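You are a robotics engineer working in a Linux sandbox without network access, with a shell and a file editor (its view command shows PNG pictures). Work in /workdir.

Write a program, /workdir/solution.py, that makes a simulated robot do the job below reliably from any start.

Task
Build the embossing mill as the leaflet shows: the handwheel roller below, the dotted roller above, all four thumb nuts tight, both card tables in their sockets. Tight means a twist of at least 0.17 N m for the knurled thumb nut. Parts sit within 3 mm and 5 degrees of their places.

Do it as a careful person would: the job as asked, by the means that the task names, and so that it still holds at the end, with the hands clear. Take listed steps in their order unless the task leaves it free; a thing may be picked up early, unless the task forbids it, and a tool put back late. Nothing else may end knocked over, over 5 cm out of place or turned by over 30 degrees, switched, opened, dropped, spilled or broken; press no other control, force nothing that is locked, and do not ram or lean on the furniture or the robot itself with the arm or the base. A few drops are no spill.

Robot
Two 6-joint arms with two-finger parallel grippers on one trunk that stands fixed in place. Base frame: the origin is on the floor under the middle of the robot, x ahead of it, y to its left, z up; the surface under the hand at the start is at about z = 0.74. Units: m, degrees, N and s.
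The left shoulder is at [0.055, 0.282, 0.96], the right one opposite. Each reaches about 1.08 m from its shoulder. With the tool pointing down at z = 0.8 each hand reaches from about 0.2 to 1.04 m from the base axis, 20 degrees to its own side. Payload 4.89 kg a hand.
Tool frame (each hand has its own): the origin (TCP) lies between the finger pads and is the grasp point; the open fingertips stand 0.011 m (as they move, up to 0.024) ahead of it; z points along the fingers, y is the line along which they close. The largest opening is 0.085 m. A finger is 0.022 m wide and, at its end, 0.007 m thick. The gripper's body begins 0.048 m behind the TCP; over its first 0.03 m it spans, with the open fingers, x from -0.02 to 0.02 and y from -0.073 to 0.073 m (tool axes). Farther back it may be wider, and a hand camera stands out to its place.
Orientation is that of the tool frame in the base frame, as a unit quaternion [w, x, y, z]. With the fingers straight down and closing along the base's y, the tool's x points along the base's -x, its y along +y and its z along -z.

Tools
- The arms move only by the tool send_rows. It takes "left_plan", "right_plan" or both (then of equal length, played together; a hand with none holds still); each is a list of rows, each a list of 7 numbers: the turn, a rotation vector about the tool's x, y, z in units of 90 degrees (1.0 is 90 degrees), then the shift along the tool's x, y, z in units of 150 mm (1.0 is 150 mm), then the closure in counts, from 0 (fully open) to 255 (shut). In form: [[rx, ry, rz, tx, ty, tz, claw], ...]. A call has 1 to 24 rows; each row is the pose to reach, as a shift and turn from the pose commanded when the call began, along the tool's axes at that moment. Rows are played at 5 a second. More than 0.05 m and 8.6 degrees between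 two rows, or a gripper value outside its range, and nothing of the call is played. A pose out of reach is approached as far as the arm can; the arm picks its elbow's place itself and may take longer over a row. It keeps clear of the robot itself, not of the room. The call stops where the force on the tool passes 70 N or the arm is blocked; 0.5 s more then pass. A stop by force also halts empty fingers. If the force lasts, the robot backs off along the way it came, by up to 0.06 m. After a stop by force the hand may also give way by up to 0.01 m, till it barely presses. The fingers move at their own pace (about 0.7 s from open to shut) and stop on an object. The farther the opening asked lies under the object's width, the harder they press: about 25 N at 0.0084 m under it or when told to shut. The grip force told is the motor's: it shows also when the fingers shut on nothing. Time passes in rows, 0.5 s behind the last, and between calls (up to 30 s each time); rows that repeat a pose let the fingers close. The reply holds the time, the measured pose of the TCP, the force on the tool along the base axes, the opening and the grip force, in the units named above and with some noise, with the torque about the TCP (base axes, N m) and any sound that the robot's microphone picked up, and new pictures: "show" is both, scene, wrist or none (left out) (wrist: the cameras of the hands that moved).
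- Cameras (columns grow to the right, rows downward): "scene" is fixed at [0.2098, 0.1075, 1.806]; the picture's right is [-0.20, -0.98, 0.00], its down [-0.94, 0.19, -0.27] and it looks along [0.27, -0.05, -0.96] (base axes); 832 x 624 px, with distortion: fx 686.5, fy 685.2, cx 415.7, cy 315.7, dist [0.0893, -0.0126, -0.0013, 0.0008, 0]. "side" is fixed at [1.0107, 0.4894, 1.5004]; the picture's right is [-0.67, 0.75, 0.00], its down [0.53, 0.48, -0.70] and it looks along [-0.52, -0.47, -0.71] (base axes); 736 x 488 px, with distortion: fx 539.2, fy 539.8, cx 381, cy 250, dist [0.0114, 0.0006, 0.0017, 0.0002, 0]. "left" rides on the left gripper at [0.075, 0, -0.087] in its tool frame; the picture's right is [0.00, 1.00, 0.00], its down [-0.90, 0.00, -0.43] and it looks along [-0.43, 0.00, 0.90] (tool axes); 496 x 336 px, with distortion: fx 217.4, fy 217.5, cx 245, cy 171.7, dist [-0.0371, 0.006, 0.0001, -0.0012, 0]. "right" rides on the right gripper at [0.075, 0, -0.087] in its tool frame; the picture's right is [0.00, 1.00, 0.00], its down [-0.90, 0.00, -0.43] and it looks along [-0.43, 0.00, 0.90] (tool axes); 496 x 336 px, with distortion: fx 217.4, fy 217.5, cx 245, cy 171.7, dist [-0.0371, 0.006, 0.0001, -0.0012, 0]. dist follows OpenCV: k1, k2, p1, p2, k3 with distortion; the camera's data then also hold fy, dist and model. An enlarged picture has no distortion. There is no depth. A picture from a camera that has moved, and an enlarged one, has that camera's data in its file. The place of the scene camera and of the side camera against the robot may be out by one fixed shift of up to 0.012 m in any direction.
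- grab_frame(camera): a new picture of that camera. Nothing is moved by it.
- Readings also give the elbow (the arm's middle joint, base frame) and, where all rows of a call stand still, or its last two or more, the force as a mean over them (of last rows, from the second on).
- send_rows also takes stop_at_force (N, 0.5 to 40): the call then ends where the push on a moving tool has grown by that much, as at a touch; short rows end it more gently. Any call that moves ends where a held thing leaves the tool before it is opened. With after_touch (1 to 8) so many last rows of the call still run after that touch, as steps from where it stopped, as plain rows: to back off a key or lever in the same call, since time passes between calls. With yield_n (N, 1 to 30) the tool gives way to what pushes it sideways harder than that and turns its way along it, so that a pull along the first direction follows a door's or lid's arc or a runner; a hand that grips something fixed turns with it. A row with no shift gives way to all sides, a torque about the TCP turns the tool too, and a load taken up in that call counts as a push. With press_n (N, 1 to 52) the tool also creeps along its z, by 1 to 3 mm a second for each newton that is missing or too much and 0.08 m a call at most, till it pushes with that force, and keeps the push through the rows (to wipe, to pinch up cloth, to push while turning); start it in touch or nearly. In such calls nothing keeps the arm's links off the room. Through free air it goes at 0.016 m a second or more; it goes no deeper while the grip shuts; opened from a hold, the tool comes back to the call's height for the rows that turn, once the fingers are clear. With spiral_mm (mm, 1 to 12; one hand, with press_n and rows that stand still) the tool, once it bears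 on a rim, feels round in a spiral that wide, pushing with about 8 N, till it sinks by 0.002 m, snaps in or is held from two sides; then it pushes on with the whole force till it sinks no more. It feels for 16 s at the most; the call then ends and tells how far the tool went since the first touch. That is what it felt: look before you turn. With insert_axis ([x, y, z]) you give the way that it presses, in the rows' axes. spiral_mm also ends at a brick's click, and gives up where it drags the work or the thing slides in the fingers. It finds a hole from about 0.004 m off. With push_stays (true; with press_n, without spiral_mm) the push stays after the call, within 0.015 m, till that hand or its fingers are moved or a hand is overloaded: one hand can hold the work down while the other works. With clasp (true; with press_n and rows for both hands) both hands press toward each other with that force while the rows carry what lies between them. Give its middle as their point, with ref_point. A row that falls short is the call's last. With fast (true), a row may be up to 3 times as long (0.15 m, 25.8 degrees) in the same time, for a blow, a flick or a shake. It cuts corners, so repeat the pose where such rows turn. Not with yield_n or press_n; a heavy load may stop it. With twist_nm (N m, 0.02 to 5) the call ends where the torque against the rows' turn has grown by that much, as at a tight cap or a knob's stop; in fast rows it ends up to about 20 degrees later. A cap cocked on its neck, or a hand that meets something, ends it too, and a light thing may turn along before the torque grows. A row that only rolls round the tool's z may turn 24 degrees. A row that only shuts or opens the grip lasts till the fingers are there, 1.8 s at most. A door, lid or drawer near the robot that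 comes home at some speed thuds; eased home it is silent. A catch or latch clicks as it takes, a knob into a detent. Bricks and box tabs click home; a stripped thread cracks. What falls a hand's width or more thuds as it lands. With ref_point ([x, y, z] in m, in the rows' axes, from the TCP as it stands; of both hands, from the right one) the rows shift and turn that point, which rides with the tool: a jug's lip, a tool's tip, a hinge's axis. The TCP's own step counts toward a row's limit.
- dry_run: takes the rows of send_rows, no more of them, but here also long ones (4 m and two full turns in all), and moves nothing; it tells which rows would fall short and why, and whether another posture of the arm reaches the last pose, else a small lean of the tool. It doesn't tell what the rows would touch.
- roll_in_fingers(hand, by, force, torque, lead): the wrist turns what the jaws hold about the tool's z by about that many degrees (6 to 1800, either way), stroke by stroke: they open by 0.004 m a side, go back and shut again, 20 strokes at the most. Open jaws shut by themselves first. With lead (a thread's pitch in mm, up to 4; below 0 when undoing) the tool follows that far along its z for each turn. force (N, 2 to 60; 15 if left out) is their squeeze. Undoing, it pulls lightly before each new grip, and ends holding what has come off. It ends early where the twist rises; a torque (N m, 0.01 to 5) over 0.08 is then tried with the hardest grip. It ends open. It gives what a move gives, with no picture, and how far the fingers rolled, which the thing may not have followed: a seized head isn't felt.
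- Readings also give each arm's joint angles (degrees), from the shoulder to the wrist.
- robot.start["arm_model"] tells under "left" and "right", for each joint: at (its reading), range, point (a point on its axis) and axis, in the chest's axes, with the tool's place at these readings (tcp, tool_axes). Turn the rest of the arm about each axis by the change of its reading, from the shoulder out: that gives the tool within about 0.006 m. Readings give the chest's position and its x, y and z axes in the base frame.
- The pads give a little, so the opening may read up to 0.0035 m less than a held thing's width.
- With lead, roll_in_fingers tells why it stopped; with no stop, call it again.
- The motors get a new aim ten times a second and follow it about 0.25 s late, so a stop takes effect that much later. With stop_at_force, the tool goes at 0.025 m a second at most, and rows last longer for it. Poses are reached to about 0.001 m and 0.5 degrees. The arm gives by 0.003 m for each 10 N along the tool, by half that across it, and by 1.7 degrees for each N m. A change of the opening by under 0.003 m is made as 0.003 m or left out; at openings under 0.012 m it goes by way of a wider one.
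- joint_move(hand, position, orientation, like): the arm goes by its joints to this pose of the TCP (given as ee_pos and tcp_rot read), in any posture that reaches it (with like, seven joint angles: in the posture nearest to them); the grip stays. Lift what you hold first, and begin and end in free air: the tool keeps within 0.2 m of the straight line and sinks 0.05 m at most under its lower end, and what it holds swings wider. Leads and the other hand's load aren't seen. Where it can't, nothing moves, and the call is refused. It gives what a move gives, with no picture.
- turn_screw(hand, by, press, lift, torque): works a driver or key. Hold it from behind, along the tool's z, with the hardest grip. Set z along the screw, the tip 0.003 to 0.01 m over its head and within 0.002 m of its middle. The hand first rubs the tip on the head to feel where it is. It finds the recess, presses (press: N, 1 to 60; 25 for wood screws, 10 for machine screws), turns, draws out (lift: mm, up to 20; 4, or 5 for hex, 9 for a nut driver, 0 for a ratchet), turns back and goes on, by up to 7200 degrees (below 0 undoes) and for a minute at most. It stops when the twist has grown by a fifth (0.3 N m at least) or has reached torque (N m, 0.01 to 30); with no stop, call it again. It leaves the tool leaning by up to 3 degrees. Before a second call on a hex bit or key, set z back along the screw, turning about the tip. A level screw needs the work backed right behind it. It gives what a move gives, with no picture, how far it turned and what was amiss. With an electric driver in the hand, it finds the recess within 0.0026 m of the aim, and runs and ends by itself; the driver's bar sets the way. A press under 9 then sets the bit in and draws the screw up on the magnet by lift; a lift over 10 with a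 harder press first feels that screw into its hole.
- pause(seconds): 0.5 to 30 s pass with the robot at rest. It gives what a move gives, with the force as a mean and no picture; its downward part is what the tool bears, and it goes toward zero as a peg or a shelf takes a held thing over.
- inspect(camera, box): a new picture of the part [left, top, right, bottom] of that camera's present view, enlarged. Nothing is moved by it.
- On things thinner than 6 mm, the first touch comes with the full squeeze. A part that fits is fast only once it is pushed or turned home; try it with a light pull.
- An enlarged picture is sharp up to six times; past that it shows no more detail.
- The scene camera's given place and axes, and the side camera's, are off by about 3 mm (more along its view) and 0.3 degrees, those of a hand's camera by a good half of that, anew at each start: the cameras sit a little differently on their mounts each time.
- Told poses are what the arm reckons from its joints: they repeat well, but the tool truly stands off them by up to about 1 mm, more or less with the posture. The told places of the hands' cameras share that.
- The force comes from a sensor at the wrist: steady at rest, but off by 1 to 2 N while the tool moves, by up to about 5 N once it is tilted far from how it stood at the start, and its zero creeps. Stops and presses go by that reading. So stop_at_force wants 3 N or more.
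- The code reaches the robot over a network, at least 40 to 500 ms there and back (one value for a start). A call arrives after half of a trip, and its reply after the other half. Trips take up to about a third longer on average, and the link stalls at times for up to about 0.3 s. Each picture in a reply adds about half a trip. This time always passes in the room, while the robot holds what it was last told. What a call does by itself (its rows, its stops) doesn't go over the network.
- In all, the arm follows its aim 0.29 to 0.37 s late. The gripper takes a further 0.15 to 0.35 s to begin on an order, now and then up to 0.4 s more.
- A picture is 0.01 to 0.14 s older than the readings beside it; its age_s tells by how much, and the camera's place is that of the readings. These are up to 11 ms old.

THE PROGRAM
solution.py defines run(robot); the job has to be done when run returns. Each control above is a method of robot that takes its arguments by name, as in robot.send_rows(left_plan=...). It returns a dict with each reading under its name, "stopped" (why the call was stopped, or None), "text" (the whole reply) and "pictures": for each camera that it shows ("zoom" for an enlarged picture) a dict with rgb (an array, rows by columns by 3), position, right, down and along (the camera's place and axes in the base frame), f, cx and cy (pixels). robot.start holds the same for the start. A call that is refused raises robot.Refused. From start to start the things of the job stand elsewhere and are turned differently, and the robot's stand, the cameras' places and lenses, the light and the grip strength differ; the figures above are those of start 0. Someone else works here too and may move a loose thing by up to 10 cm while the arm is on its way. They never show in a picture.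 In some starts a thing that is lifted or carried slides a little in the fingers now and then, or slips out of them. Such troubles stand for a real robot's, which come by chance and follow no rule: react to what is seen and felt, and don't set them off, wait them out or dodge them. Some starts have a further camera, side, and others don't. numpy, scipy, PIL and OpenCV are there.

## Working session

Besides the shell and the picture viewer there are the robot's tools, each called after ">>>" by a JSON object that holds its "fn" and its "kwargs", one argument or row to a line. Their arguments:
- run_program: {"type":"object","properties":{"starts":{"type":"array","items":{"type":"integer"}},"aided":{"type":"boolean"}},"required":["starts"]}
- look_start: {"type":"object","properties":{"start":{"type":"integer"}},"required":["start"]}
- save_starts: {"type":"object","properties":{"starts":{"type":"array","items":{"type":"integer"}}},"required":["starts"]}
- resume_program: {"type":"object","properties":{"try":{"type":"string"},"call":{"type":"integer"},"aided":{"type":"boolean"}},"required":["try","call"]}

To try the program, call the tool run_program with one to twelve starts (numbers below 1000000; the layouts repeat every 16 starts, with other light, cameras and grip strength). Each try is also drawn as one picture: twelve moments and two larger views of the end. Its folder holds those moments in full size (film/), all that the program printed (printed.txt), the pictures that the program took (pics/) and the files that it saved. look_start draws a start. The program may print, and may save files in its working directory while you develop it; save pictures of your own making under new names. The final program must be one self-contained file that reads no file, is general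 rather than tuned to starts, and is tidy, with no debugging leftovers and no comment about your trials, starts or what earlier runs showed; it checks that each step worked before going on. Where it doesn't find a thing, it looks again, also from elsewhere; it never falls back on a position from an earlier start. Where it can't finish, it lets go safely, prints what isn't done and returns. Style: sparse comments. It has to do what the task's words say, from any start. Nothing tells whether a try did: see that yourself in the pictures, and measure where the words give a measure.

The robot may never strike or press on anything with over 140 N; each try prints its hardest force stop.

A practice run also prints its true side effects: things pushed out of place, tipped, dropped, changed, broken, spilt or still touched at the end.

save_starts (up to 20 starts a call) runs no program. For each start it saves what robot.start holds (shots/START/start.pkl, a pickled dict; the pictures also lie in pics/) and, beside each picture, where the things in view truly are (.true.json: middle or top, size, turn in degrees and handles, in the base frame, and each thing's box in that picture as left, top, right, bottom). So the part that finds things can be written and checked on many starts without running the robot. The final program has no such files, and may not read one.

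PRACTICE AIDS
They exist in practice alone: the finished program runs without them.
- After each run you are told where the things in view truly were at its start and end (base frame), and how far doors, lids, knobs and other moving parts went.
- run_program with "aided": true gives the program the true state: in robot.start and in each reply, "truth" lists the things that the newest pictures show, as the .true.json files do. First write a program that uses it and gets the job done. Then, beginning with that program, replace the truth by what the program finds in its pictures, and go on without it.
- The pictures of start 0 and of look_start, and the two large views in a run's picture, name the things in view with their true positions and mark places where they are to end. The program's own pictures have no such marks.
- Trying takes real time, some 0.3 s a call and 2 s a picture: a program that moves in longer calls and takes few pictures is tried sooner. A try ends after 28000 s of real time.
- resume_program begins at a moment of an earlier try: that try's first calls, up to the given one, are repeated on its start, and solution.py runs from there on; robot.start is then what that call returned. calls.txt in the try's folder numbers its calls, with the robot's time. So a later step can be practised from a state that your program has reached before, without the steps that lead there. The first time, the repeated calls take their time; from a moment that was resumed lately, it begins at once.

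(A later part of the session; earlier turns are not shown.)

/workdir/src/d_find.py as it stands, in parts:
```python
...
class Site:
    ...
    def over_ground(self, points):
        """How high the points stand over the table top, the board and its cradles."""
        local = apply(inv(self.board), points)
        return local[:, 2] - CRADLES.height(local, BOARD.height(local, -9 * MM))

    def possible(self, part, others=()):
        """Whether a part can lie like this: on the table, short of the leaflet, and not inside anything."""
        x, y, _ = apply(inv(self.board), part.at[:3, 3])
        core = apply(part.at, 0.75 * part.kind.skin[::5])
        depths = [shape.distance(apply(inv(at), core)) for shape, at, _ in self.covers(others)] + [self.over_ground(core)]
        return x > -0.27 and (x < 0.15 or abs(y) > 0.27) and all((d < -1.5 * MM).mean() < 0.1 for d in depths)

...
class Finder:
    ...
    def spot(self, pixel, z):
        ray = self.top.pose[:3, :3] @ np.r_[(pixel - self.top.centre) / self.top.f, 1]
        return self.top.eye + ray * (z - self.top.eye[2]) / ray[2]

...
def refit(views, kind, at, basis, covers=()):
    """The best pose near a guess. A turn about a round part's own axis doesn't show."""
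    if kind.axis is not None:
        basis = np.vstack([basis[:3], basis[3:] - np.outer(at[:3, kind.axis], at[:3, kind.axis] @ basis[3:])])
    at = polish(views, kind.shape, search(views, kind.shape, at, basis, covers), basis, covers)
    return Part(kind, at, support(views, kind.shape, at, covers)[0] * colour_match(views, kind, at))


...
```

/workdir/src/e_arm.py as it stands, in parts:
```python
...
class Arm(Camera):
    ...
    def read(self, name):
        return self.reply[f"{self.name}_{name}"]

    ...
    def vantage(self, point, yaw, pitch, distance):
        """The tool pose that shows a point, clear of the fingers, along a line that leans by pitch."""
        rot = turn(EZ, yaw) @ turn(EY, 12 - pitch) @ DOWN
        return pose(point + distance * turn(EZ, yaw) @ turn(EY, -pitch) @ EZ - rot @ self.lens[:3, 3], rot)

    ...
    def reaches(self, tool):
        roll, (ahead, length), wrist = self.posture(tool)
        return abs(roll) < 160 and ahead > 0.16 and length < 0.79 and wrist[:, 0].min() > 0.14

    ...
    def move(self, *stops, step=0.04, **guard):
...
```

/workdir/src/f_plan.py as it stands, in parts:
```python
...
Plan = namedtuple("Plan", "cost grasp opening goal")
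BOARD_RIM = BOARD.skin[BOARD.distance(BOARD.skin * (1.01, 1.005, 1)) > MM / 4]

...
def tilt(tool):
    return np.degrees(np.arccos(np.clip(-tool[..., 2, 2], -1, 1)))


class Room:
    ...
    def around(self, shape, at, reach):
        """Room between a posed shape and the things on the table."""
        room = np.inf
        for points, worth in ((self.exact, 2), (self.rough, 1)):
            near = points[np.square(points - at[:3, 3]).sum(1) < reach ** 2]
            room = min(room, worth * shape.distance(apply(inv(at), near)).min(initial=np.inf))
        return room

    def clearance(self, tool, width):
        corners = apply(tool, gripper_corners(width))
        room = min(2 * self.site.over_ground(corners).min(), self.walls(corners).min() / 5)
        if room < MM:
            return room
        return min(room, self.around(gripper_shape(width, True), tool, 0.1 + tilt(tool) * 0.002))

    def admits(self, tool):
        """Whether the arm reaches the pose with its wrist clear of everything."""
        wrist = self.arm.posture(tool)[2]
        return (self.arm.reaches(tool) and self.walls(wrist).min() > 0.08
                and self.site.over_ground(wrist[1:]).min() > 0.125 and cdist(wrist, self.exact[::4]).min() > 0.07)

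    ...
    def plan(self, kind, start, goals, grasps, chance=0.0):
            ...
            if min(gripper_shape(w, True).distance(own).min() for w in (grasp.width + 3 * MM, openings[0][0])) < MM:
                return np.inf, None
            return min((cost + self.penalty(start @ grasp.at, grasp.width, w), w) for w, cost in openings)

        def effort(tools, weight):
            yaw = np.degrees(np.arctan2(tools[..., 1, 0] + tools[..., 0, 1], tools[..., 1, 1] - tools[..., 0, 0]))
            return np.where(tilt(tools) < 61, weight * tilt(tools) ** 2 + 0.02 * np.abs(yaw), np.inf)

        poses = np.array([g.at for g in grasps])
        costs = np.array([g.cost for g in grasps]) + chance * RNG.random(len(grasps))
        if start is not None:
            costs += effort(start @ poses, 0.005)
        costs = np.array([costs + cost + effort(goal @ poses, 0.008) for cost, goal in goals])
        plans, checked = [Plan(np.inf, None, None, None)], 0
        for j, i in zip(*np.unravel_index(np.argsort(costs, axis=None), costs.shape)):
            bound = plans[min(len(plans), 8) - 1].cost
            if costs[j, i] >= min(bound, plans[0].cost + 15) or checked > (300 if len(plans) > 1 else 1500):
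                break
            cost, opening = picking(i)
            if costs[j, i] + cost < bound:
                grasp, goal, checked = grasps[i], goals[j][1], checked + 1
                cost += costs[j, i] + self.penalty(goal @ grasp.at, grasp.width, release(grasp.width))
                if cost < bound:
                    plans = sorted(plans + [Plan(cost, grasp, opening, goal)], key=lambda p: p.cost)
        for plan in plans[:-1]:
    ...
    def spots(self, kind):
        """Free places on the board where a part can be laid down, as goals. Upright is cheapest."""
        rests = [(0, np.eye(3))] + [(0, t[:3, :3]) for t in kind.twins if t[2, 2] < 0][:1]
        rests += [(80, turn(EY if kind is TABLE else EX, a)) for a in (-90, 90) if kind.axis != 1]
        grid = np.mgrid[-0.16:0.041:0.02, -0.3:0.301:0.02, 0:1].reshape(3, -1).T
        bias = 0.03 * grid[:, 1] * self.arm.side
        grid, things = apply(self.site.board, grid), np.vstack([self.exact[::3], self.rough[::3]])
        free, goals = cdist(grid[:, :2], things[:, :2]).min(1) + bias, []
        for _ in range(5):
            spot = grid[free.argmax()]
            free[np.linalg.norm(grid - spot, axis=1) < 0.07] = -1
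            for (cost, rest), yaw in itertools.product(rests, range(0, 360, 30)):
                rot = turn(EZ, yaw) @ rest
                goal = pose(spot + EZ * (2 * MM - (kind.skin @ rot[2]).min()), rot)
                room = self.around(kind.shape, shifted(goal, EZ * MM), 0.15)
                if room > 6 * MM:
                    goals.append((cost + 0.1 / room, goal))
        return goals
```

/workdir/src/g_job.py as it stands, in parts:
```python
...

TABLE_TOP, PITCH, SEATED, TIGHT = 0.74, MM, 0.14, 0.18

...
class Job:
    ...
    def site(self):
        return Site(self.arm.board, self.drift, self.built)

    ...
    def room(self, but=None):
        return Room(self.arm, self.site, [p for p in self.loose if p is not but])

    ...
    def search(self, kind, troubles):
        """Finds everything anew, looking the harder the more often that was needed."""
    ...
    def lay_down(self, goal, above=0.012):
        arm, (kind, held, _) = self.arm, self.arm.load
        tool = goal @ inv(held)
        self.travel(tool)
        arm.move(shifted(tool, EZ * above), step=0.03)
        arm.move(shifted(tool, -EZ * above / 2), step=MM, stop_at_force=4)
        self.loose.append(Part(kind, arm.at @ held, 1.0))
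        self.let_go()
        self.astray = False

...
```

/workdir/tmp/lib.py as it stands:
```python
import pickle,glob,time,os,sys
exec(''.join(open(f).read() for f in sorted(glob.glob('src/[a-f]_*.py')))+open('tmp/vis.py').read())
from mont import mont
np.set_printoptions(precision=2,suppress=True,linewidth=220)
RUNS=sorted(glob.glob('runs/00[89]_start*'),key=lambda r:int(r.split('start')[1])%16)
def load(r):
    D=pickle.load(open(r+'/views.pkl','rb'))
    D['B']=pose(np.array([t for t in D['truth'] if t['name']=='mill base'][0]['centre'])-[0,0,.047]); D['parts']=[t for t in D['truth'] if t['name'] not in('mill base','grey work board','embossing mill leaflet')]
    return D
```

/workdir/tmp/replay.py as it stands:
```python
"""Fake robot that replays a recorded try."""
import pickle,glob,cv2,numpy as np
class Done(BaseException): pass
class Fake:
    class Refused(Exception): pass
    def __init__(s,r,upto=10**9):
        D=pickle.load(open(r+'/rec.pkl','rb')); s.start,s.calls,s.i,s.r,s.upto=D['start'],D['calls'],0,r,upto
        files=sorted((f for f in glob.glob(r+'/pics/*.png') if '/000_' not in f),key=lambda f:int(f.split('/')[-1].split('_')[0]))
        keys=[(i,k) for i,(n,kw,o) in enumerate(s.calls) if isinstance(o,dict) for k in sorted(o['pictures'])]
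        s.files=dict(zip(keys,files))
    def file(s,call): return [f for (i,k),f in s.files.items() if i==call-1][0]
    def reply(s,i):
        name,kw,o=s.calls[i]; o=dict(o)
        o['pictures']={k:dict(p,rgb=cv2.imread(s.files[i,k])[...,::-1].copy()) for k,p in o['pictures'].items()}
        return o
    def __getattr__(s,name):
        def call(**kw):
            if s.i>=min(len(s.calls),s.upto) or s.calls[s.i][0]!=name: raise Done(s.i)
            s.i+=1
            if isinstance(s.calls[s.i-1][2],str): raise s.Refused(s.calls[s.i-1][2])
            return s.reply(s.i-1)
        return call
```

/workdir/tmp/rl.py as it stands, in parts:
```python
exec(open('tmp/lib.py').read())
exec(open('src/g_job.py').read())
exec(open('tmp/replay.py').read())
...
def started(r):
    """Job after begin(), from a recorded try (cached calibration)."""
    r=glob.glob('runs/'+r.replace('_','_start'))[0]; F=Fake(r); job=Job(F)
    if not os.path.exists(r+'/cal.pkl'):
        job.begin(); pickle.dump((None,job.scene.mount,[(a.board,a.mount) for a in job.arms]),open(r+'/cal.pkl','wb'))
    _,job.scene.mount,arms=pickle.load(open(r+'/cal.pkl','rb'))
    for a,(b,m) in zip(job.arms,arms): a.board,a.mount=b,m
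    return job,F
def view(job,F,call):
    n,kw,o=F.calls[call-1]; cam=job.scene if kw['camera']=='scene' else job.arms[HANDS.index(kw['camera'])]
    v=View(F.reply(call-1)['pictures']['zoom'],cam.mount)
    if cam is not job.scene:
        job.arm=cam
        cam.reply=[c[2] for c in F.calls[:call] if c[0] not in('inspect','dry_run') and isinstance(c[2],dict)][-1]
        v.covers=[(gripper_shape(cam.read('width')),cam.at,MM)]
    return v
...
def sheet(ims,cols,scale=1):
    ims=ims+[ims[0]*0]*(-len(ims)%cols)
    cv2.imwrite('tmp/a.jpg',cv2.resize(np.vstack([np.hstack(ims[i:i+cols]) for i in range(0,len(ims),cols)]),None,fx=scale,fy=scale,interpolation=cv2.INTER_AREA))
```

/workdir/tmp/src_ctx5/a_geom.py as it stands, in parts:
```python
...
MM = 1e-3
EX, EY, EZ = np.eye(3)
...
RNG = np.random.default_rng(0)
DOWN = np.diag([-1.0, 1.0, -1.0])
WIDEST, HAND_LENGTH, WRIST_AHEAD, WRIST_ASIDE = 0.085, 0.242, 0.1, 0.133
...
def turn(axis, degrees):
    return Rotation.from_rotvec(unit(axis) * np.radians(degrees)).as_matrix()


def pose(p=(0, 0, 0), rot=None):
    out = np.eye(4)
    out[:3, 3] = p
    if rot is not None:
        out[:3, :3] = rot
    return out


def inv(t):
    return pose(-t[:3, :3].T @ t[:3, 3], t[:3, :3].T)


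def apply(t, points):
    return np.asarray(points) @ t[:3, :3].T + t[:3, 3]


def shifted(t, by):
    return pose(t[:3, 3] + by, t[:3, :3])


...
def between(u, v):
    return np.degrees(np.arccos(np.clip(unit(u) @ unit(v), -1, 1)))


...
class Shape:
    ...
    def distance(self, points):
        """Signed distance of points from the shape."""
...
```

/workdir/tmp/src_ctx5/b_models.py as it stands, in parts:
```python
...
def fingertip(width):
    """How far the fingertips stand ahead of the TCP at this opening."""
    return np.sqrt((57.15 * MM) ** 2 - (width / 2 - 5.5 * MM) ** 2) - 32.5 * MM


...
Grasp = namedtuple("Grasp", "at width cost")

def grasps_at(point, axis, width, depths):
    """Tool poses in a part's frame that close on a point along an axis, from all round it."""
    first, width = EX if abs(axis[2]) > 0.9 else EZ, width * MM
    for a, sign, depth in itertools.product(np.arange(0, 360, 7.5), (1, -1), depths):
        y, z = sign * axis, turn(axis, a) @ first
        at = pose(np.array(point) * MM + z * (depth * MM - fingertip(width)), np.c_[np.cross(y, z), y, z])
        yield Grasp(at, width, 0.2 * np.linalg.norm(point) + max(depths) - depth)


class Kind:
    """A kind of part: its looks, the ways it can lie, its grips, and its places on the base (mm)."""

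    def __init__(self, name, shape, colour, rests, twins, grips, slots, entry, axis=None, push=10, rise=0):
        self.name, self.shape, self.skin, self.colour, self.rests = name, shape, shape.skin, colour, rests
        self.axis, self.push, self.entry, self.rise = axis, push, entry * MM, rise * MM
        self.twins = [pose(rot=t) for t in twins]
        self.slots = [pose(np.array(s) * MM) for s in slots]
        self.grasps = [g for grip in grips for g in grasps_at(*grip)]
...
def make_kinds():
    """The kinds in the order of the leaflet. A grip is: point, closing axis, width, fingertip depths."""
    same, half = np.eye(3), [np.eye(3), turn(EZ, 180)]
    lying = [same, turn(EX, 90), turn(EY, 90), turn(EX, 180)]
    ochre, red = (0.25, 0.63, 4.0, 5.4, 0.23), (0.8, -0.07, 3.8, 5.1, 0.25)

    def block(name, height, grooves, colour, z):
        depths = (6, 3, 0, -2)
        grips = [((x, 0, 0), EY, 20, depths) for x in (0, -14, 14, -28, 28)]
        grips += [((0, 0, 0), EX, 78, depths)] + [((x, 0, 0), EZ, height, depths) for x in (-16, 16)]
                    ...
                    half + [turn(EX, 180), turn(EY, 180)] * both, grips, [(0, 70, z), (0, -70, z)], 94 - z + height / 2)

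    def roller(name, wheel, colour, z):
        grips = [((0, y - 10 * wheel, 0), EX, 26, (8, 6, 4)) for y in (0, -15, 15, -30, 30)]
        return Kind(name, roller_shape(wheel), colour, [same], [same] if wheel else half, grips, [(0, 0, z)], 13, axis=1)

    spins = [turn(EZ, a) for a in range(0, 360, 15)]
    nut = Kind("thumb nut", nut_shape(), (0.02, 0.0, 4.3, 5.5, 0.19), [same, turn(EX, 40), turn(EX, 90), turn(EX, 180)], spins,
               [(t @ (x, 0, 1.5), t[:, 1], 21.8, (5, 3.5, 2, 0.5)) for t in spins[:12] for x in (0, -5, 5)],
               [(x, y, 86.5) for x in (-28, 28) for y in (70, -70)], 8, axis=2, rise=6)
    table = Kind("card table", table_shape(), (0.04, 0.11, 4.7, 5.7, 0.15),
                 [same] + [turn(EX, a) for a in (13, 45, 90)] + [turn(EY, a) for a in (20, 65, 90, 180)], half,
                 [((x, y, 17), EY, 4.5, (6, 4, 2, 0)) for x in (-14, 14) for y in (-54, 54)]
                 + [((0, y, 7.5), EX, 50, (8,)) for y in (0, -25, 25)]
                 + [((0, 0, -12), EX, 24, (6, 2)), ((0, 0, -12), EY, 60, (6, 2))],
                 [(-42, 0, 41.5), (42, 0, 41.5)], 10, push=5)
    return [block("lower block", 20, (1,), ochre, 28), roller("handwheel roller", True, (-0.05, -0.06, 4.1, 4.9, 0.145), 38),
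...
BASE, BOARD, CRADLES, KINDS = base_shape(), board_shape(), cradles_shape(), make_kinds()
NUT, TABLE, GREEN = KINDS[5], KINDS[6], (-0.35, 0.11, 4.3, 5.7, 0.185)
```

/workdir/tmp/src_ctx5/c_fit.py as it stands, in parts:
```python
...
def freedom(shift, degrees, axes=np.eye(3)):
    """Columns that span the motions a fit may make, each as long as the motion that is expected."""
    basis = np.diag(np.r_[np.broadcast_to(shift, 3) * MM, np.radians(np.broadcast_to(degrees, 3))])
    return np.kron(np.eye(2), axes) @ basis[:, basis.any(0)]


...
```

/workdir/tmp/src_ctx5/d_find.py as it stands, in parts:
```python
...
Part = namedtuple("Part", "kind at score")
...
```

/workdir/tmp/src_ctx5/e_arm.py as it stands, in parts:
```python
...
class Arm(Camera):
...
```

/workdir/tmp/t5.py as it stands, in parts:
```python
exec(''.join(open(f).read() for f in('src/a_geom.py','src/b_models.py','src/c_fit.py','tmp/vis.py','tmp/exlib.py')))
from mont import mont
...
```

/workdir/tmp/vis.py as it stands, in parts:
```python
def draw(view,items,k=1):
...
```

```bash
cd /workdir && python3 - <<'E'
p='src/b_models.py'; s=open(p).read()
old=s[s.index('def grasps_at'):s.index('class Kind')]
new='''def grasps_at(point, axis, width, depths, asides=(0,)):
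    """Tool poses in a part's frame that close on a point along an axis, from all round it."""
    first, width = EX if abs(axis[2]) > 0.9 else EZ, width * MM
    for a, sign in itertools.product(np.arange(0, 360, 7.5), (1, -1)):
        y, z = sign * axis, turn(axis, a) @ first
        centred = pose(np.array(point) * MM - z * fingertip(width), np.c_[np.cross(y, z), y, z])
        for depth, aside in itertools.product(depths, asides):
            cost = 0.2 * np.linalg.norm(point) + (max(depths) - depth) * (1 + 0.2 * abs(aside)) + 0.05 * aside ** 2
            yield Grasp(centred @ pose((aside * MM, 0, depth * MM)), width, cost)


'''
s=s.replace(old,new)
s=s.replace('[(t @ (x, 0, 1.5), t[:, 1], 21.8, (5, 3.5, 2, 0.5)) for t in spins[:12] for x in (0, -5, 5)]','[((0, 0, 1.5), t[:, 1], 21.8, (5, 3.5, 2, 0.5), (0, -4, 4, -8, 8)) for t in spins[:12]]')
s=s.replace('A grip is: point, closing axis, width, fingertip depths."""','A grip is: point, closing axis, width, fingertip depths, side steps."""')
open(p,'w').write(s)
p='src/f_plan.py'; s=open(p).read()
old=s[s.index('        poses = np.array([g.at for g in grasps])'):s.index('        plans, checked =')]
new='''        if start is not None:
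            grasps = list(itertools.compress(grasps, tilt(start @ np.array([g.at for g in grasps])) < STEEPEST))
        poses = np.array([g.at for g in grasps]).reshape(-1, 4, 4)
        costs = np.array([g.cost for g in grasps]) + chance * RNG.random(len(grasps))
        costs += 0 if start is None else effort(start @ poses, 0.005)
        costs = np.float32([costs + cost + effort(goal @ poses, 0.008) for cost, goal in goals])
'''
s=s.replace(old,new).replace('tilt(tools) < 61','tilt(tools) < STEEPEST').replace('BOARD_RIM = ','STEEPEST = 61\nBOARD_RIM = ')
s=s.replace('goal = pose(spot + EZ * (2 * MM - (kind.skin @ rot[2]).min()), rot)\n                room = self.around(kind.shape, shifted(goal, EZ * MM), 0.15)','goal = pose(spot + EZ * (4 * MM - (kind.skin @ rot[2]).min()), rot)\n                room = self.around(kind.shape, goal, 0.15)')
open(p,'w').write(s)
p='src/g_job.py'; s=open(p).read()
s=s.replace('TABLE_TOP, PITCH, SEATED, TIGHT = 0.74, MM, 0.14, 0.18','TABLE_TOP, PITCH, SEATED, TIGHT = 0.74, MM, 0.15, 0.18')
s=s.replace('arm.move(shifted(tool, -EZ * above / 2), step=MM, stop_at_force=4)','arm.move(shifted(tool, -EZ * above * 0.7), step=MM, stop_at_force=4)')
open(p,'w').write(s)
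E
cat > tmp/t28.py <<'E'
exec(open('tmp/rl.py').read())
job,F=started('014_172'); Arm.could=lambda s,*w:True
job.built=[(k,s) for k in KINDS[:5] for s in k.slots]
rng=np.random.default_rng(1)
def desc(plan,start):
    if not plan: return 'NONE'
    g=plan.grasp; c=apply(inv(g.at),(0,0,1.5*MM))*1000
    return f'cost {plan.cost:.0f} pick {tilt(start@g.at):.0f} place {tilt(plan.goal@g.at):.0f} aside {c[0]:.0f} depth {fingertip(g.width)*1000-c[2]:.1f} goalz {between(plan.goal[:3,2],EZ):.0f}'
for bx in (0.482,0.682):
  for a in job.arms: a.board=pose((bx,0.01,0.749))
  B=job.arm.board
  for rest in map(int,sys.argv[1:]):
    for k in range(8):
        while 1:
            rot=turn(EZ,rng.uniform(0,360))@turn(EX,rest); p=np.r_[rng.uniform(-.24,.12),rng.uniform(-.42,.42),0]
            at=B@pose(p,rot); at=shifted(at,-EZ*job.site.over_ground(apply(at,NUT.skin)).min())
            if job.site.possible(Part(NUT,at,1)) and at[2,3]<.765 and abs(p[1])+.3*abs(p[0])>.0 and BASE.distance(p[None])[0]>.012: break
        out=[]
        for arm in sorted(job.arms,key=lambda a:-a.side*p[1]):
            job.arm=arm; t0=time.time(); room=job.room()
            goals=[(0,B@shifted(s,EZ*NUT.rise)@t) for s in NUT.slots[:2] for t in NUT.twins]
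            plan=room.plan(NUT,at,goals,NUT.grasps); how='home'
            if not plan or plan.cost>70: how=f'spot({plan and round(plan.cost)})'; plan=room.plan(NUT,at,room.spots(NUT),NUT.grasps)
            out.append(f'{arm.name[0]} {how} {desc(plan,at)} {time.time()-t0:.0f}s')
            if plan: break
        print(bx,rest,(p[:2]*1000).round(),*out,flush=True)
E
python3 tmp/t28.py 180 90 | head -40
```

```text
0.482 180 [ 102. -299.] r spot(None) cost 157 pick 53 place 38 aside 8 depth 2.0 goalz 90 4s
0.482 180 [-128.  -64.] r spot(None) NONE 7s l spot(None) NONE 6s
0.482 180 [-93.  42.] l spot(None) cost 153 pick 30 place 60 aside 4 depth 0.5 goalz 90 6s
0.482 180 [  44. -165.] r spot(None) cost 141 pick 45 place 45 aside 8 depth 0.5 goalz 90 4s
0.482 180 [-192.  -81.] r spot(None) cost 148 pick 45 place 45 aside -8 depth 0.5 goalz 90 4s
0.482 180 [-146.  210.] l spot(None) NONE 3s r spot(None) NONE 5s
0.482 180 [-65. 404.] l spot(None) cost 160 pick 45 place 45 aside -8 depth 0.5 goalz 90 3s
0.482 180 [-182.  395.] l spot(None) NONE 4s r spot(None) NONE 3s
0.482 90 [-198.  104.] l home cost 49 pick 40 place 52 aside -8 depth 0.5 goalz 0 11s
0.482 90 [-19. 351.] l home cost 37 pick 30 place 60 aside 0 depth 2.0 goalz 0 6s
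0.482 90 [ -9. 296.] l home cost 30 pick 60 place 30 aside -4 depth 3.5 goalz 0 3s
0.482 90 [-146.  286.] l spot(None) cost 82 pick 0 place 0 aside 0 depth 5.0 goalz 90 3s
0.482 90 [-56. 213.] l home cost 31 pick 60 place 30 aside -4 depth 3.5 goalz 0 5s
0.482 90 [ 55. 154.] l home cost 41 pick 30 place 60 aside -0 depth 2.0 goalz 0 10s
0.482 90 [-171.  254.] l spot(None) cost 82 pick 8 place 8 aside 0 depth 5.0 goalz 90 2s
0.482 90 [-211.  298.] l home cost 30 pick 60 place 30 aside -4 depth 3.5 goalz 0 3s
0.682 180 [-237.  122.] l spot(None) cost 143 pick 45 place 45 aside 8 depth 0.5 goalz 90 3s
0.682 180 [  61. -183.] r spot(None) cost 151 pick 30 place 60 aside 4 depth 0.5 goalz 90 3s
0.682 180 [-10. 256.] l spot(None) cost 141 pick 45 place 45 aside -8 depth 0.5 goalz 90 3s
0.682 180 [-186.  -15.] r spot(None) cost 141 pick 53 place 38 aside -8 depth 2.0 goalz 90 5s
0.682 180 [-88.  75.] l spot(None) NONE 11s r spot(None) NONE 6s
0.682 180 [  2. 352.] l spot(None) cost 127 pick 53 place 38 aside -8 depth 0.5 goalz 90 7s
0.682 180 [ 79. 135.] l spot(None) NONE 5s r spot(None) NONE 4s
0.682 180 [  37. -242.] r spot(None) cost 141 pick 45 place 45 aside 8 depth 0.5 goalz 90 3s
0.682 90 [-217.  273.] l home cost 33 pick 45 place 45 aside -0 depth 0.5 goalz 0 7s
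0.682 90 [-105. -154.] r home cost 30 pick 60 place 30 aside -4 depth 3.5 goalz 0 3s
0.682 90 [-176.  -87.] r home cost 32 pick 52 place 38 aside 4 depth 3.5 goalz 0 9s
0.682 90 [-146.  -66.] r home cost 33 pick 52 place 38 aside -4 depth 2.0 goalz 0 7s
0.682 90 [ -12. -100.] r spot(None) NONE 38s l spot(None) NONE 21s
0.682 90 [-12. 261.] l home cost 35 pick 45 place 45 aside 0 depth 0.5 goalz 0 8s
0.682 90 [ -44. -255.] r home cost 30 pick 60 place 30 aside -8 depth 5.0 goalz 0 4s
0.682 90 [-152. -204.] r home cost 31 pick 60 place 30 aside -4 depth 3.5 goalz 0 3s
```

```bash
cd /workdir && python3 - <<'E'
p='src/f_plan.py'; s=open(p).read()
s=s.replace('''        rests += [(80, turn(EY if kind is TABLE else EX, a)) for a in (-90, 90) if kind.axis != 1]
''','''        if kind.axis != 1:
            rests += [(cost, turn(EY if kind is TABLE else EX, a)) for cost, a in ((80, -90), (80, 90), (200, 180))]
''')
open(p,'w').write(s)
E
cat > tmp/t29.py <<'E'
exec(open('tmp/rl.py').read())
job,F=started('014_172'); Arm.could=lambda s,*w:True
job.built=[(k,s) for k in KINDS[:5] for s in k.slots]
yaws=(0, 45, -45, 90, -90, 135, -135)
def ok(arm,room,point,pitches):
    for more,yaw in itertools.product((0,.05),yaws):
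        tools=[arm.vantage(point,yaw*arm.side,p,.25+more) for p in pitches]
        if all(room.admits(t) and room.clearance(t,WIDEST)>5*MM for t in tools): return True
for bx in (0.482,0.682):
  for a in job.arms: a.board=pose((bx,0.01,0.749))
  B=job.arm.board; print(bx)
  for x in np.arange(.14,-.28,-.04):
    line=''
    for y in np.arange(.52,-.53,-.04):
        p=apply(B,(x,y,.008)); c='.'
        for arm in sorted(job.arms,key=lambda a:-a.side*y)[:1]:
            job.arm=arm; room=job.room()
            c='a' if ok(arm,room,p,(-5,30)) else 'b' if ok(arm,room,p,(-8,-38)) else '.'
            ups=[pose(p+EZ*.02,turn(EZ,w)@turn(EY,t)@DOWN) for t in (0,15,30,45) for w in range(0,360,30)]
            if not any(room.admits(u) and arm.reaches(shifted(u,EZ*.11)) for u in ups): c=c.upper().replace('.','#')
        line+=c
    print(f'{x:5.2f}',line)
E
python3 tmp/t29.py | head -40; python3 tmp/t28.py 180 | head -20
```

```text
0.482
 0.14 aaaaaaaaaaaaaaaaaaaaaaaaabb
 0.10 aaaaaaaaaaaaaaaaaaaaaaaaabb
 0.06 aaaaaaaaaaaaaaaaaaaaaaaaabb
 0.02 aaaaaaaaaaaaaaaaaaaaaaaaabb
-0.02 aaaaaaaaaaaaaaaaaaaaaaaaaab
-0.06 aaaaaaaaaaaaaaaaaaaaaaaaaab
-0.10 aaaaaaaaaaaaaaaaaaaaaaaaabb
-0.14 bbaaabaaaaaaaaaaaaaaabaaabb
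-0.18 bbbbbbbaaaaaaaaaaaaabbbbbbb
-0.22 bbbbbbbbbbbaaaaabbbbbbbbbbb
-0.26 bbbbbbbbbbbbaaabbbbbbbbbb..
0.682
 0.14 aaaaaaaaaaabbbbbaaaaaaabbbb
 0.10 aaaaaaaaaaaaaaaaaaaaaaaaabb
 0.06 aaaaaaaaaaaaaaaaaaaaaaaaabb
 0.02 aaaaaaaaaaaaaaaaaaaaaaaaabb
-0.02 aaaaaaaaaaaaaaaaaaaaaaaaabb
-0.06 aaaaaaaaaaaaaaaaaaaaaaaaabb
-0.10 aaaaaaaaaaaaaaaaaaaaaaaaabb
-0.14 aaaaaaaaaaaaaaaaaaaaaaaaabb
-0.18 aaaaaaaaaaaaaaaaaaaaaaaaabb
-0.22 aaaaaaaaaaaaaaaaaaaaaaaaaab
-0.26 aaaaaaaaaaaaaaaaaaaaaaaaaab
0.482 180 [ 102. -299.] r spot(None) cost 157 pick 53 place 38 aside 8 depth 2.0 goalz 90 5s
0.482 180 [-128.  -64.] r spot(None) cost 216 pick 0 place 0 aside 0 depth 3.5 goalz 180 8s
0.482 180 [-93.  42.] l spot(None) cost 153 pick 30 place 60 aside 4 depth 0.5 goalz 90 7s
0.482 180 [  44. -165.] r spot(None) cost 141 pick 45 place 45 aside 8 depth 0.5 goalz 90 4s
0.482 180 [-192.  -81.] r spot(None) cost 148 pick 45 place 45 aside -8 depth 0.5 goalz 90 4s
0.482 180 [-146.  210.] l spot(None) cost 206 pick 0 place 0 aside 0 depth 2.0 goalz 180 5s
0.482 180 [-65. 404.] l spot(None) cost 160 pick 45 place 45 aside -8 depth 0.5 goalz 90 4s
0.482 180 [-182.  395.] l spot(None) cost 230 pick 30 place 30 aside -8 depth 0.5 goalz 180 11s
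0.682 180 [-198.  104.] l spot(None) cost 141 pick 53 place 38 aside -8 depth 2.0 goalz 90 6s
0.682 180 [-19. 351.] l spot(None) cost 126 pick 53 place 38 aside -8 depth 0.5 goalz 90 6s
0.682 180 [ -9. 296.] l spot(None) cost 127 pick 53 place 38 aside -8 depth 0.5 goalz 90 8s
0.682 180 [-146.  286.] l spot(None) cost 134 pick 60 place 30 aside -8 depth 2.0 goalz 90 5s
0.682 180 [-56. 213.] l spot(None) cost 127 pick 52 place 38 aside 8 depth 0.5 goalz 90 9s
0.682 180 [ 55. 154.] l spot(None) cost 142 pick 45 place 45 aside 8 depth 0.5 goalz 90 4s
0.682 180 [-171.  254.] l spot(None) cost 126 pick 53 place 38 aside -8 depth 0.5 goalz 90 6s
0.682 180 [-211.  298.] l spot(None) cost 126 pick 53 place 38 aside -8 depth 0.5 goalz 90 6s
```

```bash
cd /workdir && for r in runs/014_start1{60,64,65,72,73,74}; do echo $r; grep "TROUBLE" $r/log.txt | grep -v fit_one | cut -c1-130 | awk '!s[$1]++' ; done; grep -h "fit feel_load" runs/014*/log.txt | awk '{print}' | wc -l
```

```text
runs/014_start160
 392   1582    TROUBLE tighten the thumb nut doesn't get tight
runs/014_start164
runs/014_start165
 371   1158    TROUBLE tighten the thumb nut doesn't get tight
 464   1738    TROUBLE tighten the thumb nut doesn't get tight
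 529   1881    TROUBLE examine the thumb nut isn't where it seemed to be
 546   1912    TROUBLE examine the thumb nut isn't where it seemed to be
 589   1993    TROUBLE examine the thumb nut isn't where it seemed to be
 635   2082    TROUBLE pick the thumb nut has moved
 679   2161    TROUBLE examine the thumb nut isn't where it seemed to be
 829   2599    TROUBLE insert the card table doesn't go into its place
runs/014_start172
  79    146    TROUBLE pick the lower block has moved
runs/014_start173
  56    101    TROUBLE insert stopped in row 5 (left hand): the held thing left the tool; the commanded pose is now the measured o
 345    782    TROUBLE insert stopped in row 5 (left hand): the held thing left the tool; the commanded pose is now the measured o
 380    848    TROUBLE insert stopped in row 9 (left hand): the held thing left the tool; the commanded pose is now the measured o
 431    942    TROUBLE examine the thumb nut isn't where it seemed to be
 456    988    TROUBLE insert stopped in row 5 (left hand): the held thing left the tool; the commanded pose is now the measured o
runs/014_start174
 108    209    TROUBLE insert stopped in row 4 (left hand): the held thing left the tool; the commanded pose is now the measured o
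 420    948    TROUBLE insert stopped in row 5 (left hand): the held thing left the tool; the commanded pose is now the measured o
 533   1614    TROUBLE tighten the thumb nut doesn't get tight
 592   1864    TROUBLE tighten the thumb nut doesn't get tight
 617   1906    TROUBLE tighten the thumb nut doesn't sit on its stud
 650   2182    TROUBLE tighten the thumb nut doesn't get tight
 706   2311     TROUBLE pick stopped in row 3 (right hand): the held thing left the tool; the commanded pose is now the measured o
 738   2393     TROUBLE pick stopped in row 3 (right hand): the held thing left the tool; the commanded pose is now the measured o
 772   2480    TROUBLE set_down_free the right arm fell short
 775   2484    TROUBLE lay_down stopped in row 11 (right hand): the held thing left the tool; the commanded pose is now the measur
652
```

```bash
cd /workdir && awk '$1>=790 && $1<=900' runs/014_start165/log.txt | cut -c1-200 | grep -v "^ *[0-9]* *[0-9]*     <" | head -110
```

```text
 791   2518    - send l 6  [-49.1 203.8 179. ] z[ 17.7   0.1 -54.5] h90.0 w85.1 g0 [ 1.7 -1.1  0.6] 
 792   2518      identified <card table [-22.8 199.6  23.4] z[-0.1  0.  57.3] h179.5 s0.61>
 792   2518   = examine <card table [-22.8 199.6  23.4] z[-0.1  0.  57.3] h179.5 s0.61> cpu 3.8
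 792   2518   plan card table [-22.8 199.6  23.4] z[-0.1  0.  57.3] h179.5 . . 0.0000
 793   2518   = plan <cost 15 w5/20 at[ 14.  -54.   35.6] tilt0 goal [42.3 -0.1 41.5] z[ 0.  -0.  57.3] h89.8> cpu 2.0
 793   2518   pick <card table [-22.8 199.6  23.4] z[-0.1  0.  57.3] h179.5 s0.61> <cost 15 w5/20 at[ 14.  -54.   35.6] tilt0 goal [42.3 -0.1 41.5] z[ 0.  -0.  57.3] h89.8>
 794   2527    - send l 13  [ 30.9 213.3 117.7] z[  0.1   0.1 -57.3] h179.1 w85.1 g0 [ 1.1  0.  -0.4] 
 795   2529    - send l 2  [ 31.6 212.5 104. ] z[  0.1  -0.2 -57.3] h179.6 w20.3 g0 [ 1.1  0.2 -0.3] 
 796   2529      fit pick s0.51 d[0.3 0.  0.2] a0.0
 797   2532    - send l 10 {'stop_at_force': 6} [ 31.6 212.9  59. ] z[  0.1  -0.2 -57.3] h179.6 w20.3 g0 [ 1.1 -0.1 -0.4] 
 798   2533    - send l 1  [ 31.6 212.9  59. ] z[  0.1  -0.2 -57.3] h179.6 w4.8 g19 [ 1.3  0.2 -0.3] 
 799   2535    - send l 5 {'stop_at_force': 18} [ 31.4 213.   73.7] z[  0.2  -0.  -57.3] h179.6 w4.8 g20 [ 1.1 -0.1 -1.5] 
 799   2535   insert [42.   0.  41.5]
 800   2537    - send l 5  [ 31.8 213.3 166.7] z[  0.2  -0.  -57.3] h179.6 w4.8 g19 [ 1.5  0.  -1.2] 
 801   2540    - send l 13  [ 55.3 -54.  166. ] z[ -0.1  -0.3 -57.3] h89.8 w5.1 g19 [ 1.2  0.3 -1.1] 
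 801   2540    aim [42.   0.  41.5]
 801   2540     feel_load
 802   2540        fit feel_load s0.23 d[-2.1 -0.3 -0.4] a2.4
 802   2540        fit feel_load s0.38 d[-1.4 -0.2 -3.8] a6.9
 802   2540        fit feel_load s0.39 d[-1.4 -0.1 -4.2] a6.6
 802   2540        fit feel_load s0.45 d[-0.4  0.2 -3.9] a12.3
 802   2540     = feel_load . cpu 0.1
 802   2540        held [13.9 54.2 39.2] [  2.2 167.6  -0.1]
 803   2540    = aim [ 62.3 -55.2  77.6] z[-12.2   0.2 -56. ] h88.3 cpu 0.2
 803   2540       drift [-0.1 -0.4] -0.22 [0.74, 167.57]
 804   2543    - send l 9  [ 62.6 -54.7  94.1] z[-12.6   0.3 -55.9] h88.6 w5.1 g19 [0.5 0.  1.2] 
 804   2543    aim [42.   0.  41.5]
 804   2543     feel_load
 805   2543        fit feel_load s0.44 d[ 1.3 -0.3 -0.1] a2.6
 805   2543        fit feel_load s0.56 d[-3.1 -0.7  0.9] a3.0
 805   2543        fit feel_load s0.53 d[-3.2  0.   2.1] a3.1
 805   2543        fit feel_load s0.45 d[-4.2  0.1  4.8] a3.6
 805   2543     = feel_load . cpu 0.2
 805   2543        held [17.2 53.5 39. ] [  1.5 165.    1.8]
 806   2543    = aim [ 67.2 -55.1  74.1] z[-14.8   1.4 -55.3] h88.6 cpu 0.2
 806   2543       drift [-0.2 -0.3] -0.19 [0.72, 174.58]
 807   2545    - send l 2  [ 66.1 -55.1  86.1] z[-14.8   1.4 -55.3] h88.7 w5.1 g19 [ 0.3  0.7 -2. ] 
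 807   2545    lower 0.8227 3
 808   2547     - send l 14 {'stop_at_force': 4} [ 66.4 -55.3  82.3] z[-14.8   1.3 -55.3] h88.9 w5.1 g19 [ 0.   0.6 -1.4] stopped in row 7 (left hand): the force on the tool changed by as much as was 
 809   2553     - send l 2 {'press_n': 5, 'spiral_mm': 3} [ 64.4 -55.5  81.4] z[-13.7   1.1 -55.6] h89.1 w5.1 g19 [ 1.2 -0.3 -0.3] stopped in row 2 (left hand): it sank and bears again, or is held fro
 809   2553    = lower False cpu 0.0
 810   2554    - send l 3  [ 64.  -55.3  89.4] z[-13.8   1.4 -55.6] h88.6 w5.1 g19 [-0.4  3.3 -2.8] 
 810   2554    aim [42.   0.  41.5]
 810   2554     feel_load
 811   2554        fit feel_load s0.48 d[-0.7 -0.6 -0.9] a1.2
 811   2554        fit feel_load s0.58 d[-0.6  0.2  5. ] a0.8
 811   2554        fit feel_load s0.58 d[-0.6  0.2  5. ] a0.7
 811   2554        fit feel_load s0.58 d[-0.6  0.2  5. ] a0.8
 811   2554     = feel_load . cpu 0.2
 811   2554        held [19.  53.7 34.4] [  1.6 165.5   1. ]
 812   2554    = aim [ 67.7 -55.1  70. ] z[-14.3   0.9 -55.5] h88.6 cpu 0.3
 812   2554       drift [ 0.  -0.3] -0.21 [0.69, 174.02]
 813   2556    - send l 2  [ 65.9 -55.8  86.7] z[-14.6   0.8 -55.4] h89.0 w5.1 g19 [-4.1  1.6 -0.8] 
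 813   2556    aim [42.   0.  41.5]
 813   2556     feel_load
 814   2556        fit feel_load s0.49 d[-1.2 -0.4  1.7] a0.9
 814   2556        fit feel_load s0.58 d[-1.2  0.   3.9] a0.9
 814   2556        fit feel_load s0.58 d[-1.2  0.   3.9] a0.9
 814   2556        fit feel_load s0.58 d[-1.2  0.1  3.9] a1.0
 814   2556     = feel_load . cpu 0.2
 814   2556        held [20.5 53.3 33.1] [  1.  165.    2.1]
 815   2556    = aim [ 69.3 -54.9  67.5] z[-14.8   1.6 -55.3] h88.9 cpu 0.2
 815   2556       drift [ 0.  -0.3] -0.24 [0.75, 174.36]
 816   2558    - send l 2  [ 68.4 -56.2  82.1] z[-14.9   1.4 -55.3] h88.9 w5.1 g19 [-7.6 -1.2  4.5] 
 816   2558    lower 0.8161 4
 817   2559     - send l 17 {'stop_at_force': 4} [ 68.4 -56.2  82.2] z[-14.9   1.6 -55.3] h88.8 w5.1 g19 [-0.1  0.8 -1.3] stopped in row 3 (left hand): the force on the tool changed by as much as was 
 818   2577     - send l 2 {'press_n': 5, 'spiral_mm': 4} [ 68.4 -58.7  80.2] z[-15.3   2.2 -55.2] h89.0 w5.1 g19 [-1.8  2.1  2.8]  the left tool went since the first touch: [0.0002, -0.0027, -0.0021]
 819   2581     - send l 2 {'press_n': 5, 'spiral_mm': 4} [ 68.1 -58.6  80.4] z[-14.8   1.9 -55.3] h89.0 w5.6 g19 [ 0.2  0.6 -0.4] stopped in row 2 (left hand): it sank and bears again, or is held fro
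 819   2581    = lower False cpu 0.1
 820   2582    - send l 2  [ 67.7 -58.3  83.2] z[-14.8   2.  -55.3] h88.8 w5.1 g19 [-0.1  2.4 -2.2] 
 820   2582    aim [42.   0.  41.5]
 820   2582     feel_load
 821   2582        fit feel_load s0.29 d[ 1.2 -0.2 -0.8] a1.2
 821   2582        fit feel_load s0.51 d[-1.7  1.4  6.9] a3.6
 821   2582        fit feel_load s0.48 d[ 5.7 -0.1  6.9] a2.0
 821   2582        fit feel_load s0.47 d[-2.2  0.2  7.5] a4.0
 821   2582     = feel_load . cpu 0.1
 821   2582        held [24.  54.8 26.9] [  1.6 164.6  -3.2]
 822   2582    = aim [ 71.  -54.9  63.5] z[-15.2  -1.9 -55.2] h88.9 cpu 0.2
 822   2582       drift [-0.2 -0.2] -0.25 [0.75, 167.64]
 823   2584    - send l 2  [ 69.3 -56.5  81. ] z[-15.5  -2.3 -55.1] h89.4 w5.6 g20 [-7.1  0.1  3.3] 
 823   2584    aim [42.   0.  41.5]
 823   2584     feel_load
 824   2584        fit feel_load s0.44 d[-1.4 -0.7 -0.7] a3.6
 824   2584        fit feel_load s0.49 d[-0.5  1.3  6.1] a3.5
 824   2584        fit feel_load s0.45 d[-0.4  1.1  8.2] a0.9
 824   2584        fit feel_load s0.50 d[-0.8  1.6  7.8] a5.7
 824   2584     = feel_load . cpu 0.2
 824   2584        held [25.1 54.2 28. ] [  1.1 168.2  -2.8]
 825   2584    = aim [ 71.5 -54.1  66.2] z[-11.7  -1.8 -56.1] h89.2 cpu 0.3
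 825   2584       drift [ 0.  -0.1] -0.26 [0.74, 166.42]
 826   2586    - send l 2  [ 69.6 -55.6  81.2] z[-12.   -2.1 -56. ] h89.2 w5.6 g20 [-10.   -3.5   8.2] 
 826   2586    lower 0.8147 5
 827   2587     - send l 17 {'stop_at_force': 4} [ 69.9 -55.6  81.3] z[-11.9  -1.8 -56. ] h89.2 w5.6 g20 [-0.9  2.5  0.4] stopped in row 4 (left hand): the force on the tool changed by as much as was 
 828   2598     - send l 2 {'press_n': 5, 'spiral_mm': 5} [ 67.8 -56.   81.7] z[-11.1  -1.4 -56.2] h88.9 w5.6 g19 [ 0.6  0.9 -0.3] stopped in row 2 (left hand): it sank and bears again, or is held fro
 828   2598    = lower False cpu 0.0
 829   2599    - send l 2  [ 67.8 -56.   81.7] z[-11.1  -1.4 -56.2] h88.9 w5.6 g20 [-0.5  0.8 -0.2] 
 829   2599    TROUBLE insert the card table doesn't go into its place
 829   2599   TROUBLE fit_one the card table doesn't go into its place
 829   2599  clear_hand
 829   2599   plan card table None . .
 830   2599   = plan <cost 3 w5/0 at[ 29.8 -53.7  24.1] tilt12 goal [ -20.  -240.    25.5] z[-0.1  0.  57.3] h119.9> cpu 0.1
 830   2599   lay_down [ -20.  -240.    25.5] z[-0.1  0.  57.3] h119.9 0.0250
 831   2601    - send l 4  [ 67.6 -56.1 154.7] z[-11.   -1.5 -56.2] h88.7 w4.8 g19 [ 0.7  0.7 -2. ] 
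 832   2603    - send l 7  [  33.6 -271.6  154.9] z[ -9.3  -7.4 -56.1] h119.2 w4.8 g19 [ 0.7  0.7 -2.2] 
 833   2605    - send l 4  [  32.4 -271.7   74.7] z[ -9.2  -7.4 -56.1] h119.6 w4.8 g19 [ 1.2  0.5 -1.9] 
 834   2609    - send l 20 {'stop_at_force': 4} [  32.1 -271.6   62.7] z[ -9.3  -7.4 -56.1] h119.8 w5.1 g19 [ 0.2  0.2 -0.8] stopped in row 16 (left hand): the force on the tool changed by as much as 
 835   2610    - send l 1  [  32.  -271.7   62.7] z[ -8.9  -7.2 -56.1] h119.6 w14.1 g0 [ 0.8  0.6 -0.8] 
 836   2612    - send l 4  [  37.7 -266.9   97.1] z[ -8.9  -7.2 -56.1] h119.6 w14.1 g0 [ 0.4  0.5 -1.2] 
 836   2612  search card table 1
```

```bash
cd /workdir && cat > tmp/t30.py <<'E'
import re,glob,sys,numpy as np
for f in sorted(glob.glob(sys.argv[1])):
    kind=None; L=open(f).read().split('\n'); fits=[]
    for i,l in enumerate(L):
        m=re.search(r' pick <([a-z ]+) \[',l)
        if m: kind=m.group(1)
        m=re.search(r'fit feel_load s([\d.]+) d\[([^\]]*)\] a([\d.]+)',l)
        if m: fits.append((float(m.group(1)),np.array(m.group(2).split(),float),float(m.group(3))))
        if ' held [' in l and fits:
            b=max(enumerate(fits),key=lambda t:t[1][0]*(1.2 if t[0]==0 else 1))
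            if b[0] or np.linalg.norm(b[1][1])>2 or b[1][2]>2.5: print(f[5:17],l.split()[0],kind,'calm',fits[0][0],'chosen',b[0],b[1])
            fits=[]
E
python3 tmp/t30.py 'runs/01[24]_*/log.txt' | head -70
```

```text
012_start129 245 thumb nut calm 0.77 chosen 0 (0.77, array([-1.1, -1.2,  1.9]), 1.6)
012_start129 351 thumb nut calm 0.72 chosen 0 (0.72, array([-0.7,  0.5,  2. ]), 2.3)
012_start144 214 handwheel roller calm 0.41 chosen 2 (0.5, array([0.1, 0.8, 5.5]), 5.6)
012_start144 434 thumb nut calm 0.77 chosen 0 (0.77, array([-2.2,  1. , -0.4]), 1.5)
012_start147 118 lower block calm 0.84 chosen 0 (0.84, array([ 0.1,  0.8, -2.2]), 0.3)
012_start147 221 dotted roller calm 0.57 chosen 0 (0.57, array([-0.2,  0.1,  0.5]), 2.8)
012_start147 376 thumb nut calm 0.6 chosen 1 (0.77, array([-1.2, -0.1,  2.6]), 1.8)
012_start149 88 lower block calm 0.59 chosen 1 (0.78, array([-0.5,  1.2, -2.9]), 0.6)
012_start157 173 dotted roller calm 0.54 chosen 0 (0.54, array([-0.2, -0.5, -0.4]), 2.6)
014_start164 272 bearing cap calm 0.86 chosen 0 (0.86, array([ 1. ,  1.8, -0.1]), 0.6)
014_start164 408 thumb nut calm 0.79 chosen 0 (0.79, array([-1.1, -0.2,  1.2]), 3.9)
014_start165 738 card table calm 0.48 chosen 1 (0.66, array([0.6, 0.5, 6.6]), 10.3)
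014_start165 802 card table calm 0.23 chosen 3 (0.45, array([-0.4,  0.2, -3.9]), 12.3)
014_start165 805 card table calm 0.44 chosen 1 (0.56, array([-3.1, -0.7,  0.9]), 3.0)
014_start165 811 card table calm 0.48 chosen 1 (0.58, array([-0.6,  0.2,  5. ]), 0.8)
014_start165 814 card table calm 0.49 chosen 0 (0.49, array([-1.2, -0.4,  1.7]), 0.9)
014_start165 821 card table calm 0.29 chosen 1 (0.51, array([-1.7,  1.4,  6.9]), 3.6)
014_start165 824 card table calm 0.44 chosen 0 (0.44, array([-1.4, -0.7, -0.7]), 3.6)
014_start172 217 dotted roller calm 0.65 chosen 0 (0.65, array([-0.9,  0.6,  0.3]), 2.6)
014_start174 310 dotted roller calm 0.56 chosen 0 (0.56, array([-0.6,  1.3,  0.5]), 2.6)
014_start174 336 bearing cap calm 0.78 chosen 0 (0.78, array([ 0.2,  0.6, -2.1]), 0.3)
014_start174 494 card table calm 0.49 chosen 1 (0.65, array([ 1.4, -0.3,  6. ]), 10.4)
```

```bash
cd /workdir && cat > tmp/t31.py <<'E'
exec(open('tmp/rl.py').read())
job,F=started('014_165'); ims=[]
held=pose(np.array([14,54,35.6])*MM,turn(EY,180))
for c in (738,802,805,811,814,821):
    v=view(job,F,c); arm=job.arm; axes=arm.at[:3,:3]
    h=held if c>738 else pose(np.array([14,54,35.6])*MM,turn(EY,180))
    res=[]
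    for sx,sy in ((1,1),(1,-1),(-1,1),(-1,-1)) if c==738 else ((1,1),):
      for a in (-20,-15,-10,-5,0,5,10,15,20):
       for dz in (-3,2,7):
        at=arm.at@pose((0,0,(8+dz)*MM),turn(EY,a))@pose((0,0,-8*MM))@pose(h[:3,3]*(sx,sy,1),h[:3,:3])
        f=refit([v],TABLE,at,freedom((2,0.4,2),(1,3,0.5),axes)); f=refit([v],TABLE,f.at,freedom((1,0.4,1),(0.5,1,0.5),axes)); res.append(f)
    res.sort(key=lambda f:-f.score)
    for f in res[:4]:
        t=inv(arm.at)@f.at; print(c,round(f.score,2),t[:3,3]*1000,np.degrees(Rotation.from_matrix(t[:3,:3]@turn(EY,180)).as_rotvec()))
    ims.append(draw(v,[(TABLE.shape,res[0].at)]))
sheet(ims,3)
E
python3 tmp/t31.py | head -40
```

```text
738 0.27 [ 13.   -53.83  44.04] [  3.43 -16.01   1.25]
738 0.24 [  5.39 -54.02  49.18] [  3.15 -17.14   0.64]
738 0.23 [ 13.09 -53.68  44.09] [ -1.05 -15.73   0.78]
738 0.23 [ 13.35 -53.05  43.6 ] [ -0.76 -15.34   0.93]
802 0.54 [ 9.88 53.83 50.83] [  0.63 -16.72  -1.45]
802 0.53 [10.3  53.75 50.68] [  0.77 -14.08  -1.37]
802 0.52 [10.43 53.74 50.25] [  0.7  -13.91  -1.33]
802 0.49 [11.98 53.03 44.46] [  2.25 -14.9   -1.11]
805 0.64 [10.61 51.67 47.84] [  3.1  -11.26  -0.01]
805 0.63 [10.66 51.66 47.78] [  3.15 -11.11  -0.  ]
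805 0.62 [10.7  51.63 47.66] [  3.32 -11.1    0.05]
805 0.61 [10.8  51.59 47.54] [  3.47 -10.7    0.08]
811 0.6 [11.25 52.28 44.28] [  2.14 -10.52  -0.12]
811 0.59 [11.26 52.29 44.28] [  2.11 -10.49  -0.12]
811 0.59 [11.21 52.32 44.36] [  2.01 -10.6   -0.15]
811 0.58 [10.59 53.   45.54] [  0.69 -11.81  -0.39]
814 0.62 [11.63 53.73 43.61] [ -0.67 -11.16  -0.67]
814 0.62 [10.1  53.73 45.77] [ -0.85 -16.67  -0.69]
814 0.62 [11.75 53.62 43.43] [ -0.35 -10.79  -0.6 ]
814 0.62 [11.62 53.73 43.62] [ -0.68 -11.16  -0.68]
821 0.62 [11.3  55.2  43.87] [ -3.37 -13.45  -0.48]
821 0.61 [11.33 55.15 43.82] [ -3.17 -13.33  -0.44]
821 0.61 [11.33 55.19 43.8 ] [ -3.22 -13.4   -0.45]
821 0.61 [10.71 55.28 44.75] [ -3.59 -15.6   -0.43]
```

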